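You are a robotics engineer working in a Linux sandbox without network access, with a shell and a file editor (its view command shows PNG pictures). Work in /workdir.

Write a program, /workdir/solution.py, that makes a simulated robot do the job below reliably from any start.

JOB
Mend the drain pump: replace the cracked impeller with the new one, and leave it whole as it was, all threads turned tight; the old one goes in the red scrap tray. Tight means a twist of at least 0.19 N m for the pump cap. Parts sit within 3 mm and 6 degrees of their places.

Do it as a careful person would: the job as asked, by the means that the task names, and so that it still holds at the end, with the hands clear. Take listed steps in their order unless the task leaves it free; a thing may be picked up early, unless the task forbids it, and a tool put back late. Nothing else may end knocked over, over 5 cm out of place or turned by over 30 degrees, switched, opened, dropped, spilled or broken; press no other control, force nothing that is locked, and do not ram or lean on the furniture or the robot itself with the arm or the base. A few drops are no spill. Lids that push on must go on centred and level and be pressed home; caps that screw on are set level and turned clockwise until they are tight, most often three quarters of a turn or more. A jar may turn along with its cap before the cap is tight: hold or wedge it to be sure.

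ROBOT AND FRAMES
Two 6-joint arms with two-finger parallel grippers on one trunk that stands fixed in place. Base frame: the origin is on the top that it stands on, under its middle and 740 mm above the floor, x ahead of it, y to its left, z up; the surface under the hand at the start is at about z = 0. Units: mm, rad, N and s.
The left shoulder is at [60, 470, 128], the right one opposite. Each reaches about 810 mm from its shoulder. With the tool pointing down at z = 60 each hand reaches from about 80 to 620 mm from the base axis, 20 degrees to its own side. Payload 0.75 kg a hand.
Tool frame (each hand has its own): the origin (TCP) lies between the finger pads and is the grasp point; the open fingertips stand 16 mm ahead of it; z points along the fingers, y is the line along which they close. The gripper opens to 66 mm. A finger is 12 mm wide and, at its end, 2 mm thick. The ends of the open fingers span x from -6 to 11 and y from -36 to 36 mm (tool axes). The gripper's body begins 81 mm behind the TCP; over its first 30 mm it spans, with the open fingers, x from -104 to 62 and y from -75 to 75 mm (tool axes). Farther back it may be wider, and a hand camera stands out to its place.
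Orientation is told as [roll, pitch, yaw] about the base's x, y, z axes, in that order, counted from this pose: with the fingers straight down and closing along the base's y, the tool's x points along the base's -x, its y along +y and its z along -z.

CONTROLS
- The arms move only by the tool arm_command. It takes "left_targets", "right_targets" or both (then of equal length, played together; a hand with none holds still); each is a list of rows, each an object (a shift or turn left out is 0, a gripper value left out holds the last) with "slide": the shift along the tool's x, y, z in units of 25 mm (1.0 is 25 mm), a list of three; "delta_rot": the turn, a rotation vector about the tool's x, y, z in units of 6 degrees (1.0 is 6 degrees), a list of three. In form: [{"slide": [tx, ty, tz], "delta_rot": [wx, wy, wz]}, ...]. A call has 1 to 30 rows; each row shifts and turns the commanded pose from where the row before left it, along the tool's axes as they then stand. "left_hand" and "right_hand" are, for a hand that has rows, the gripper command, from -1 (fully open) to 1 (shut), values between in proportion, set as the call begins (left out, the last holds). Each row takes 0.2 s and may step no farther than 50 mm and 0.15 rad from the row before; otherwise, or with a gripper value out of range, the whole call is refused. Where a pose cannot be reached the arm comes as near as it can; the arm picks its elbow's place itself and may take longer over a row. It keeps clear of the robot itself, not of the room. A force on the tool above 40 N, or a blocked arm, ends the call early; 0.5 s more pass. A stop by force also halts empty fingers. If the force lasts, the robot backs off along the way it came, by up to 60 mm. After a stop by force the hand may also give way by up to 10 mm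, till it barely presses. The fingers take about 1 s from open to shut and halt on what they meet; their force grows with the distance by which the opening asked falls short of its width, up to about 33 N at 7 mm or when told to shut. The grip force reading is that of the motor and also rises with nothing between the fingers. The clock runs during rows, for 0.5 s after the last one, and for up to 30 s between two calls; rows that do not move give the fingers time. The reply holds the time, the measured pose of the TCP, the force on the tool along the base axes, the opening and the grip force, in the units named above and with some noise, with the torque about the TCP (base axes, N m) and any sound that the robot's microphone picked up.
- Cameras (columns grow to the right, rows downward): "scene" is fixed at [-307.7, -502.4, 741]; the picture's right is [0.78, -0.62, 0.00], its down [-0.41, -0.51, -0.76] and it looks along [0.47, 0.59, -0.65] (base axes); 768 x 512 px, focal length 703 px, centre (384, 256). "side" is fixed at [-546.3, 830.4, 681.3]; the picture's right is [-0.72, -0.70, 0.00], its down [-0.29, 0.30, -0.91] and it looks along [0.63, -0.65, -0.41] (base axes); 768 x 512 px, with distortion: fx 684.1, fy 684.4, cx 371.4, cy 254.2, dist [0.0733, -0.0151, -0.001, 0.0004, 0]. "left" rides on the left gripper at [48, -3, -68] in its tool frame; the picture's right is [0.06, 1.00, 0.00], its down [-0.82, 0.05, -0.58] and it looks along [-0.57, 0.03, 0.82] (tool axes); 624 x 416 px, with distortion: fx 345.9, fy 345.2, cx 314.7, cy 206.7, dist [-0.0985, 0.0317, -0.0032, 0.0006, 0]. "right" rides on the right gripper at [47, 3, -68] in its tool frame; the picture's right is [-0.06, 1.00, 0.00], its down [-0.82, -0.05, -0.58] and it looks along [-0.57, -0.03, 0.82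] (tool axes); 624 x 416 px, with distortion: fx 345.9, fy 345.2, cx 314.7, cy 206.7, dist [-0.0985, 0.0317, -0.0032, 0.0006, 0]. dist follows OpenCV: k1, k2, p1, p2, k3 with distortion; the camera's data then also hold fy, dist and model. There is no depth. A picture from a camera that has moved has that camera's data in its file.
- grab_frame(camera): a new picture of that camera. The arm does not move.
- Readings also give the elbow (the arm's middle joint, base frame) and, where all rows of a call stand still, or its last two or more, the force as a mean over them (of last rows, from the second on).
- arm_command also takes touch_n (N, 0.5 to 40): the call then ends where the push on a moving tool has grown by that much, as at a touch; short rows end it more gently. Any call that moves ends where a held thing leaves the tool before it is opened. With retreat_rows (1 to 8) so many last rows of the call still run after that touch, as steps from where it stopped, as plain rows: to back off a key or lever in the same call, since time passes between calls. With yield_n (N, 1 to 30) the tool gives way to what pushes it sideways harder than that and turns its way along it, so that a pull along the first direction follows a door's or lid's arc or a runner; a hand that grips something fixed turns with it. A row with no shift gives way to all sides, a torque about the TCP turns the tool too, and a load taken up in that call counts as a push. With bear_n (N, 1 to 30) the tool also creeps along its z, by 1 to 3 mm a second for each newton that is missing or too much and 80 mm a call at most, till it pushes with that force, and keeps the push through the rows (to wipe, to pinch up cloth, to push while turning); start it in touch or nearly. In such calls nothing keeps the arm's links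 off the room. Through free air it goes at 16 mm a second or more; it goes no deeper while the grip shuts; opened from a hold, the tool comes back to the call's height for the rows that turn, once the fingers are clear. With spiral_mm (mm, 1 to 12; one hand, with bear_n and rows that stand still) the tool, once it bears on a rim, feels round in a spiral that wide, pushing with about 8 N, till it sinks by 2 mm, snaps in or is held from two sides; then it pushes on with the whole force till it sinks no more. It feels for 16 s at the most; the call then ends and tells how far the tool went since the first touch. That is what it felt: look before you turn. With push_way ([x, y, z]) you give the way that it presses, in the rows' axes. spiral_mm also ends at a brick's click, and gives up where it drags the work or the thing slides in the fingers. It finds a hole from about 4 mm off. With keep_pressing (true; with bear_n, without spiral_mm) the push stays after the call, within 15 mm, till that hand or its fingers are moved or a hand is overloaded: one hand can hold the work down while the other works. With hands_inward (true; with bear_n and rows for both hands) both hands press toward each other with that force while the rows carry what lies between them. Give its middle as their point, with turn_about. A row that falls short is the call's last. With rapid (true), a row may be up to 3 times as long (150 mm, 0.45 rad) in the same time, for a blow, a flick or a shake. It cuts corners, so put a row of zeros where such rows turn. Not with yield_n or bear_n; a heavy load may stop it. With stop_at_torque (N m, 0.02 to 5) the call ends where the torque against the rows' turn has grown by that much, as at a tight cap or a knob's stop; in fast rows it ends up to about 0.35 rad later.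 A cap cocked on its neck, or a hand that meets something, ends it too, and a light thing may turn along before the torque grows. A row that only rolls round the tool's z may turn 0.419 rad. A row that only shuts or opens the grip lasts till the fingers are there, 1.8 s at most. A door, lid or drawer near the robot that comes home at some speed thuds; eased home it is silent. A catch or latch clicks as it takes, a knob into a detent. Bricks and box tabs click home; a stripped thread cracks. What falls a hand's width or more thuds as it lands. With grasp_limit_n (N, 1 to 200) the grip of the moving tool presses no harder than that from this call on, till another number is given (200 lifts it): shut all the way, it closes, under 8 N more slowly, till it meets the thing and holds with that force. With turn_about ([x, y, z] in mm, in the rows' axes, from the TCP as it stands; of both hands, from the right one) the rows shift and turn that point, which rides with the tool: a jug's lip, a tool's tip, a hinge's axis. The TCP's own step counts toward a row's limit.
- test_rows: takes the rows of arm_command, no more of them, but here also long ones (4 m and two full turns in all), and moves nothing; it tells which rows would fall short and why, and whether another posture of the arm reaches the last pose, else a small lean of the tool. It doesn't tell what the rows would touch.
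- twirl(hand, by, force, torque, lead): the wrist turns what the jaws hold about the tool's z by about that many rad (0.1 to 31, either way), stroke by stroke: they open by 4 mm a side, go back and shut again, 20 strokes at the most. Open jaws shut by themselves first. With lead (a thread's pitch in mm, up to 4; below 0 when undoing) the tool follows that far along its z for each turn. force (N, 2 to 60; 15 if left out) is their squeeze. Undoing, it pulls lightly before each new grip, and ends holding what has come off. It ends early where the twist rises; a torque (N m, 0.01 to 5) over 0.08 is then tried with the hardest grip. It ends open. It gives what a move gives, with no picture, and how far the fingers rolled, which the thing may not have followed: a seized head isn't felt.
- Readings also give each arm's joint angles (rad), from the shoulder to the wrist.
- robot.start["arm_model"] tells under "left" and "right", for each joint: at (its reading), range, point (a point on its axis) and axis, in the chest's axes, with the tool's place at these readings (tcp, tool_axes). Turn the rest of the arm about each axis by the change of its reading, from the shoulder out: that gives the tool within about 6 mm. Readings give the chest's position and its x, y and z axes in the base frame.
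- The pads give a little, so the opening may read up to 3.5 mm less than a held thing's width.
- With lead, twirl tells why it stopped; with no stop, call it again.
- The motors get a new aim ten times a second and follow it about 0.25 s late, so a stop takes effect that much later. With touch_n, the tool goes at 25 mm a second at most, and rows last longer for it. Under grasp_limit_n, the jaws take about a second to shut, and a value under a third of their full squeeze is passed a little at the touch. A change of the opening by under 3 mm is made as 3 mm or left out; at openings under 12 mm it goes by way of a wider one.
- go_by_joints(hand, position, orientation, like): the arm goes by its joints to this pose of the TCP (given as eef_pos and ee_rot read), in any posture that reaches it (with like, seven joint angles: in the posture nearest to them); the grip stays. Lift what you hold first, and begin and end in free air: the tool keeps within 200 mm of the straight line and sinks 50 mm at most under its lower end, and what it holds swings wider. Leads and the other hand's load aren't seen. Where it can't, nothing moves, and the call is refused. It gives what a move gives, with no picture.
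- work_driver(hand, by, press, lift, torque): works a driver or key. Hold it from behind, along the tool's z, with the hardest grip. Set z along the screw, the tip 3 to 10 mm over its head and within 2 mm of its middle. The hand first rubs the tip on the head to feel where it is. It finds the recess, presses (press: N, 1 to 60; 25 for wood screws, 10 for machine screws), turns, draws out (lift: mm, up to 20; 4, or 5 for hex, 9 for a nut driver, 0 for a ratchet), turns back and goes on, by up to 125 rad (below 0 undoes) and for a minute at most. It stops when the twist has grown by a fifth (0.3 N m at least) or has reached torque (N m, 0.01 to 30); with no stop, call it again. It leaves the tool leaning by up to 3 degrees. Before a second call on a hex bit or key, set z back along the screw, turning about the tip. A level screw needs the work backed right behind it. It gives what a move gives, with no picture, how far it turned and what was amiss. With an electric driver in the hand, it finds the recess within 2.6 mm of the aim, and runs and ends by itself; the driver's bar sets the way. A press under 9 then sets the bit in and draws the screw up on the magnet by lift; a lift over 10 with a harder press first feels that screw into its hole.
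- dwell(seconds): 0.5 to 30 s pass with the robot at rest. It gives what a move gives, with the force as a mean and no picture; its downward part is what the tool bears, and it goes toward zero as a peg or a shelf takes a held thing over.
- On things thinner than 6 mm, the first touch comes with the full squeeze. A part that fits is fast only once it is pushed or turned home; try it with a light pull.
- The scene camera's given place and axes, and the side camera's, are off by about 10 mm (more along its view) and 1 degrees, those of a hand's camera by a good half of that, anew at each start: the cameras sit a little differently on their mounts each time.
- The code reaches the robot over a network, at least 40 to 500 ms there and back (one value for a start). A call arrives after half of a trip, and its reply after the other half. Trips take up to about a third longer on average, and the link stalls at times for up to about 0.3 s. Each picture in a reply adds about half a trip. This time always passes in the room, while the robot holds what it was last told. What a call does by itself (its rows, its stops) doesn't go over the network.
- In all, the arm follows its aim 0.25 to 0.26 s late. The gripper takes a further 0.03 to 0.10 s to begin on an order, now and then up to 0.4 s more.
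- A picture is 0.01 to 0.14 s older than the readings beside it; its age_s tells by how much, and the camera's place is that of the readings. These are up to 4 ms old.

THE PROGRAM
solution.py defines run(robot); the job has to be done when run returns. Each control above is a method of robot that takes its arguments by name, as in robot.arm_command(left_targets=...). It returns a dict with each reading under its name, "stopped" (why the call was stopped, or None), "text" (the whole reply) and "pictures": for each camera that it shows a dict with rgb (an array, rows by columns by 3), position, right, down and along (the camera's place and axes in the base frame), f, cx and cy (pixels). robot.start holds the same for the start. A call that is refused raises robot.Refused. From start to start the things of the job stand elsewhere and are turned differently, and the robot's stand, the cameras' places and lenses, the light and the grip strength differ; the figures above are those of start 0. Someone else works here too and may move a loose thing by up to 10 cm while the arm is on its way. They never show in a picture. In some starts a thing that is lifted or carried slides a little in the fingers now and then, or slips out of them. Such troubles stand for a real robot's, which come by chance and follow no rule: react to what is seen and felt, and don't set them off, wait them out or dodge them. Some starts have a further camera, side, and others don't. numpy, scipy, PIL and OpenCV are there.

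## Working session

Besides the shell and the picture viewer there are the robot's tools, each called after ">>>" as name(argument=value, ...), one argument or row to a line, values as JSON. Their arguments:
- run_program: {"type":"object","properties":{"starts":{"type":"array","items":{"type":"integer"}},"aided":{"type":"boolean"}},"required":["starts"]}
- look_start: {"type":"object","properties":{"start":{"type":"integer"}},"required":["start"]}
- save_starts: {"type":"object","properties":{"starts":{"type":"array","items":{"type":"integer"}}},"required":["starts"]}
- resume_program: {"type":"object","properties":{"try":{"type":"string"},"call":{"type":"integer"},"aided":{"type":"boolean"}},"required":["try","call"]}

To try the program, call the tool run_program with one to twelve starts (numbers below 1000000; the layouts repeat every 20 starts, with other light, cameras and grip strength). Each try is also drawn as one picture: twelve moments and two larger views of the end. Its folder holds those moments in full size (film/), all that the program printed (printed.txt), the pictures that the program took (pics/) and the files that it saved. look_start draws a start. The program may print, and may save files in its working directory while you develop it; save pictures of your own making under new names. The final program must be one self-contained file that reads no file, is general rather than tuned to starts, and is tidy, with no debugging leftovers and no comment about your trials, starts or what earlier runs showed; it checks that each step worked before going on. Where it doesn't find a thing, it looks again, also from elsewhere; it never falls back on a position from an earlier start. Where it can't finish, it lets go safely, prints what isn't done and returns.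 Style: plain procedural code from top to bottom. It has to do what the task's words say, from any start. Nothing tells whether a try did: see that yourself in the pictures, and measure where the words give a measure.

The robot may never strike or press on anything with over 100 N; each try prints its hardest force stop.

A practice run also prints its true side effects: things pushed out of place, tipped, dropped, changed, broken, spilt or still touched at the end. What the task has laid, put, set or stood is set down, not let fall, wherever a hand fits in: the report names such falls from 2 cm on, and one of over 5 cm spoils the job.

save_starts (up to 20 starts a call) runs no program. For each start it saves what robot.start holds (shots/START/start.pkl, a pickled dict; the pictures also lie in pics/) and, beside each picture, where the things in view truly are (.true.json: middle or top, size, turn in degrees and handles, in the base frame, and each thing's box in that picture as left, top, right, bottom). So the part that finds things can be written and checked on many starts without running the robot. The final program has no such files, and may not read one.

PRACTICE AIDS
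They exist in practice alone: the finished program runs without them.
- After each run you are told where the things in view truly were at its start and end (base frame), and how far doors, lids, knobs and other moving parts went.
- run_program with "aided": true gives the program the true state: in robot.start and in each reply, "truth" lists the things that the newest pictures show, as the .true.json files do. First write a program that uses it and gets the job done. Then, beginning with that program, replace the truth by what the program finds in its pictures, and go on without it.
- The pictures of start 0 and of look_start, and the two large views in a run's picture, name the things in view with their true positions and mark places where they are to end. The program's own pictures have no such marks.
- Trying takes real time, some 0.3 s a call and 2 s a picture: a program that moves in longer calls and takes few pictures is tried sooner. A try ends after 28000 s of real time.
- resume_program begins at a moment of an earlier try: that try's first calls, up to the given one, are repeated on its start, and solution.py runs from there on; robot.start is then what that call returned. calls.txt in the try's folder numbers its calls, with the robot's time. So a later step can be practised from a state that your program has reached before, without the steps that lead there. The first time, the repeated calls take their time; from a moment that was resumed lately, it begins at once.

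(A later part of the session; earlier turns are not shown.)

View /workdir/w/m1.png

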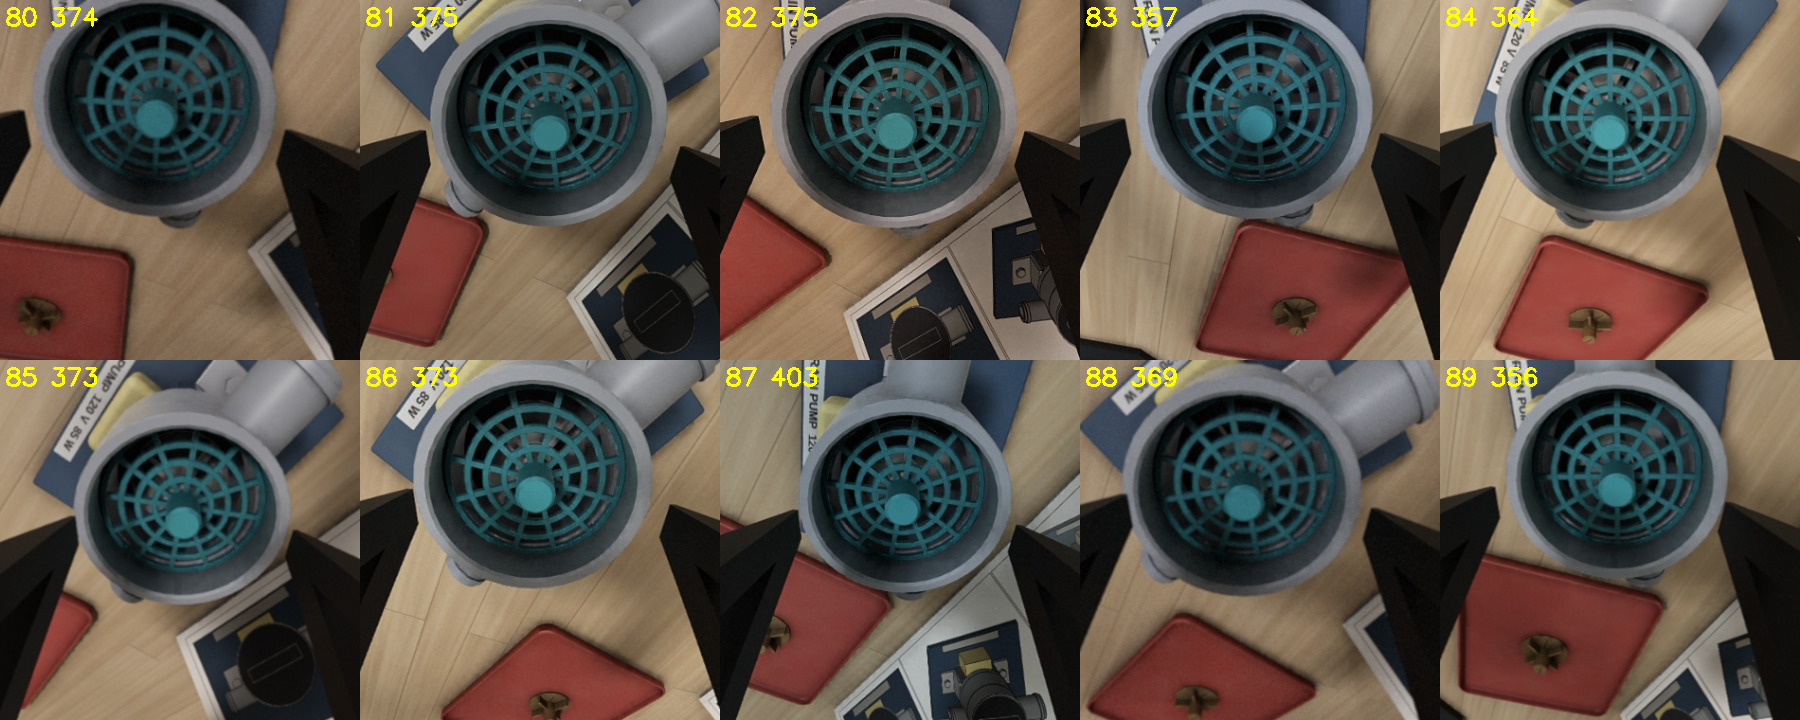

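View /workdir/w/m2.png

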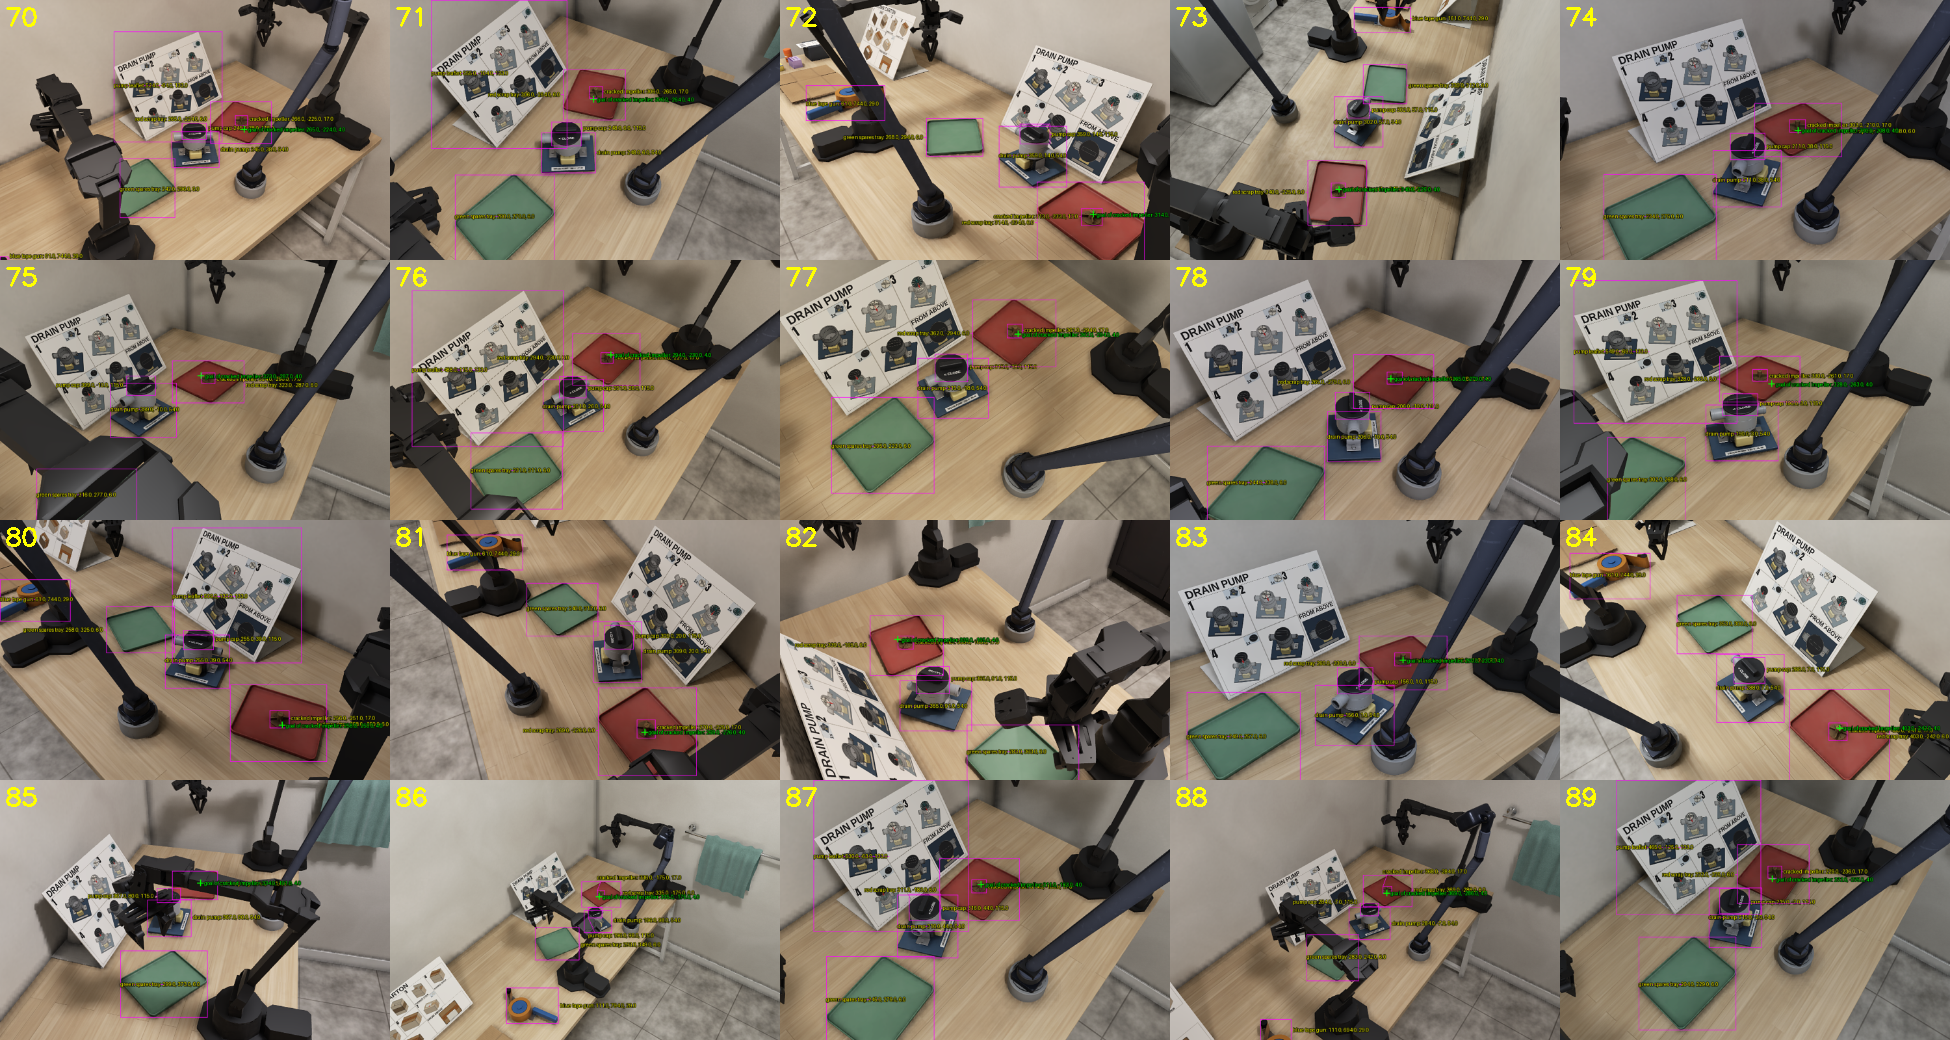

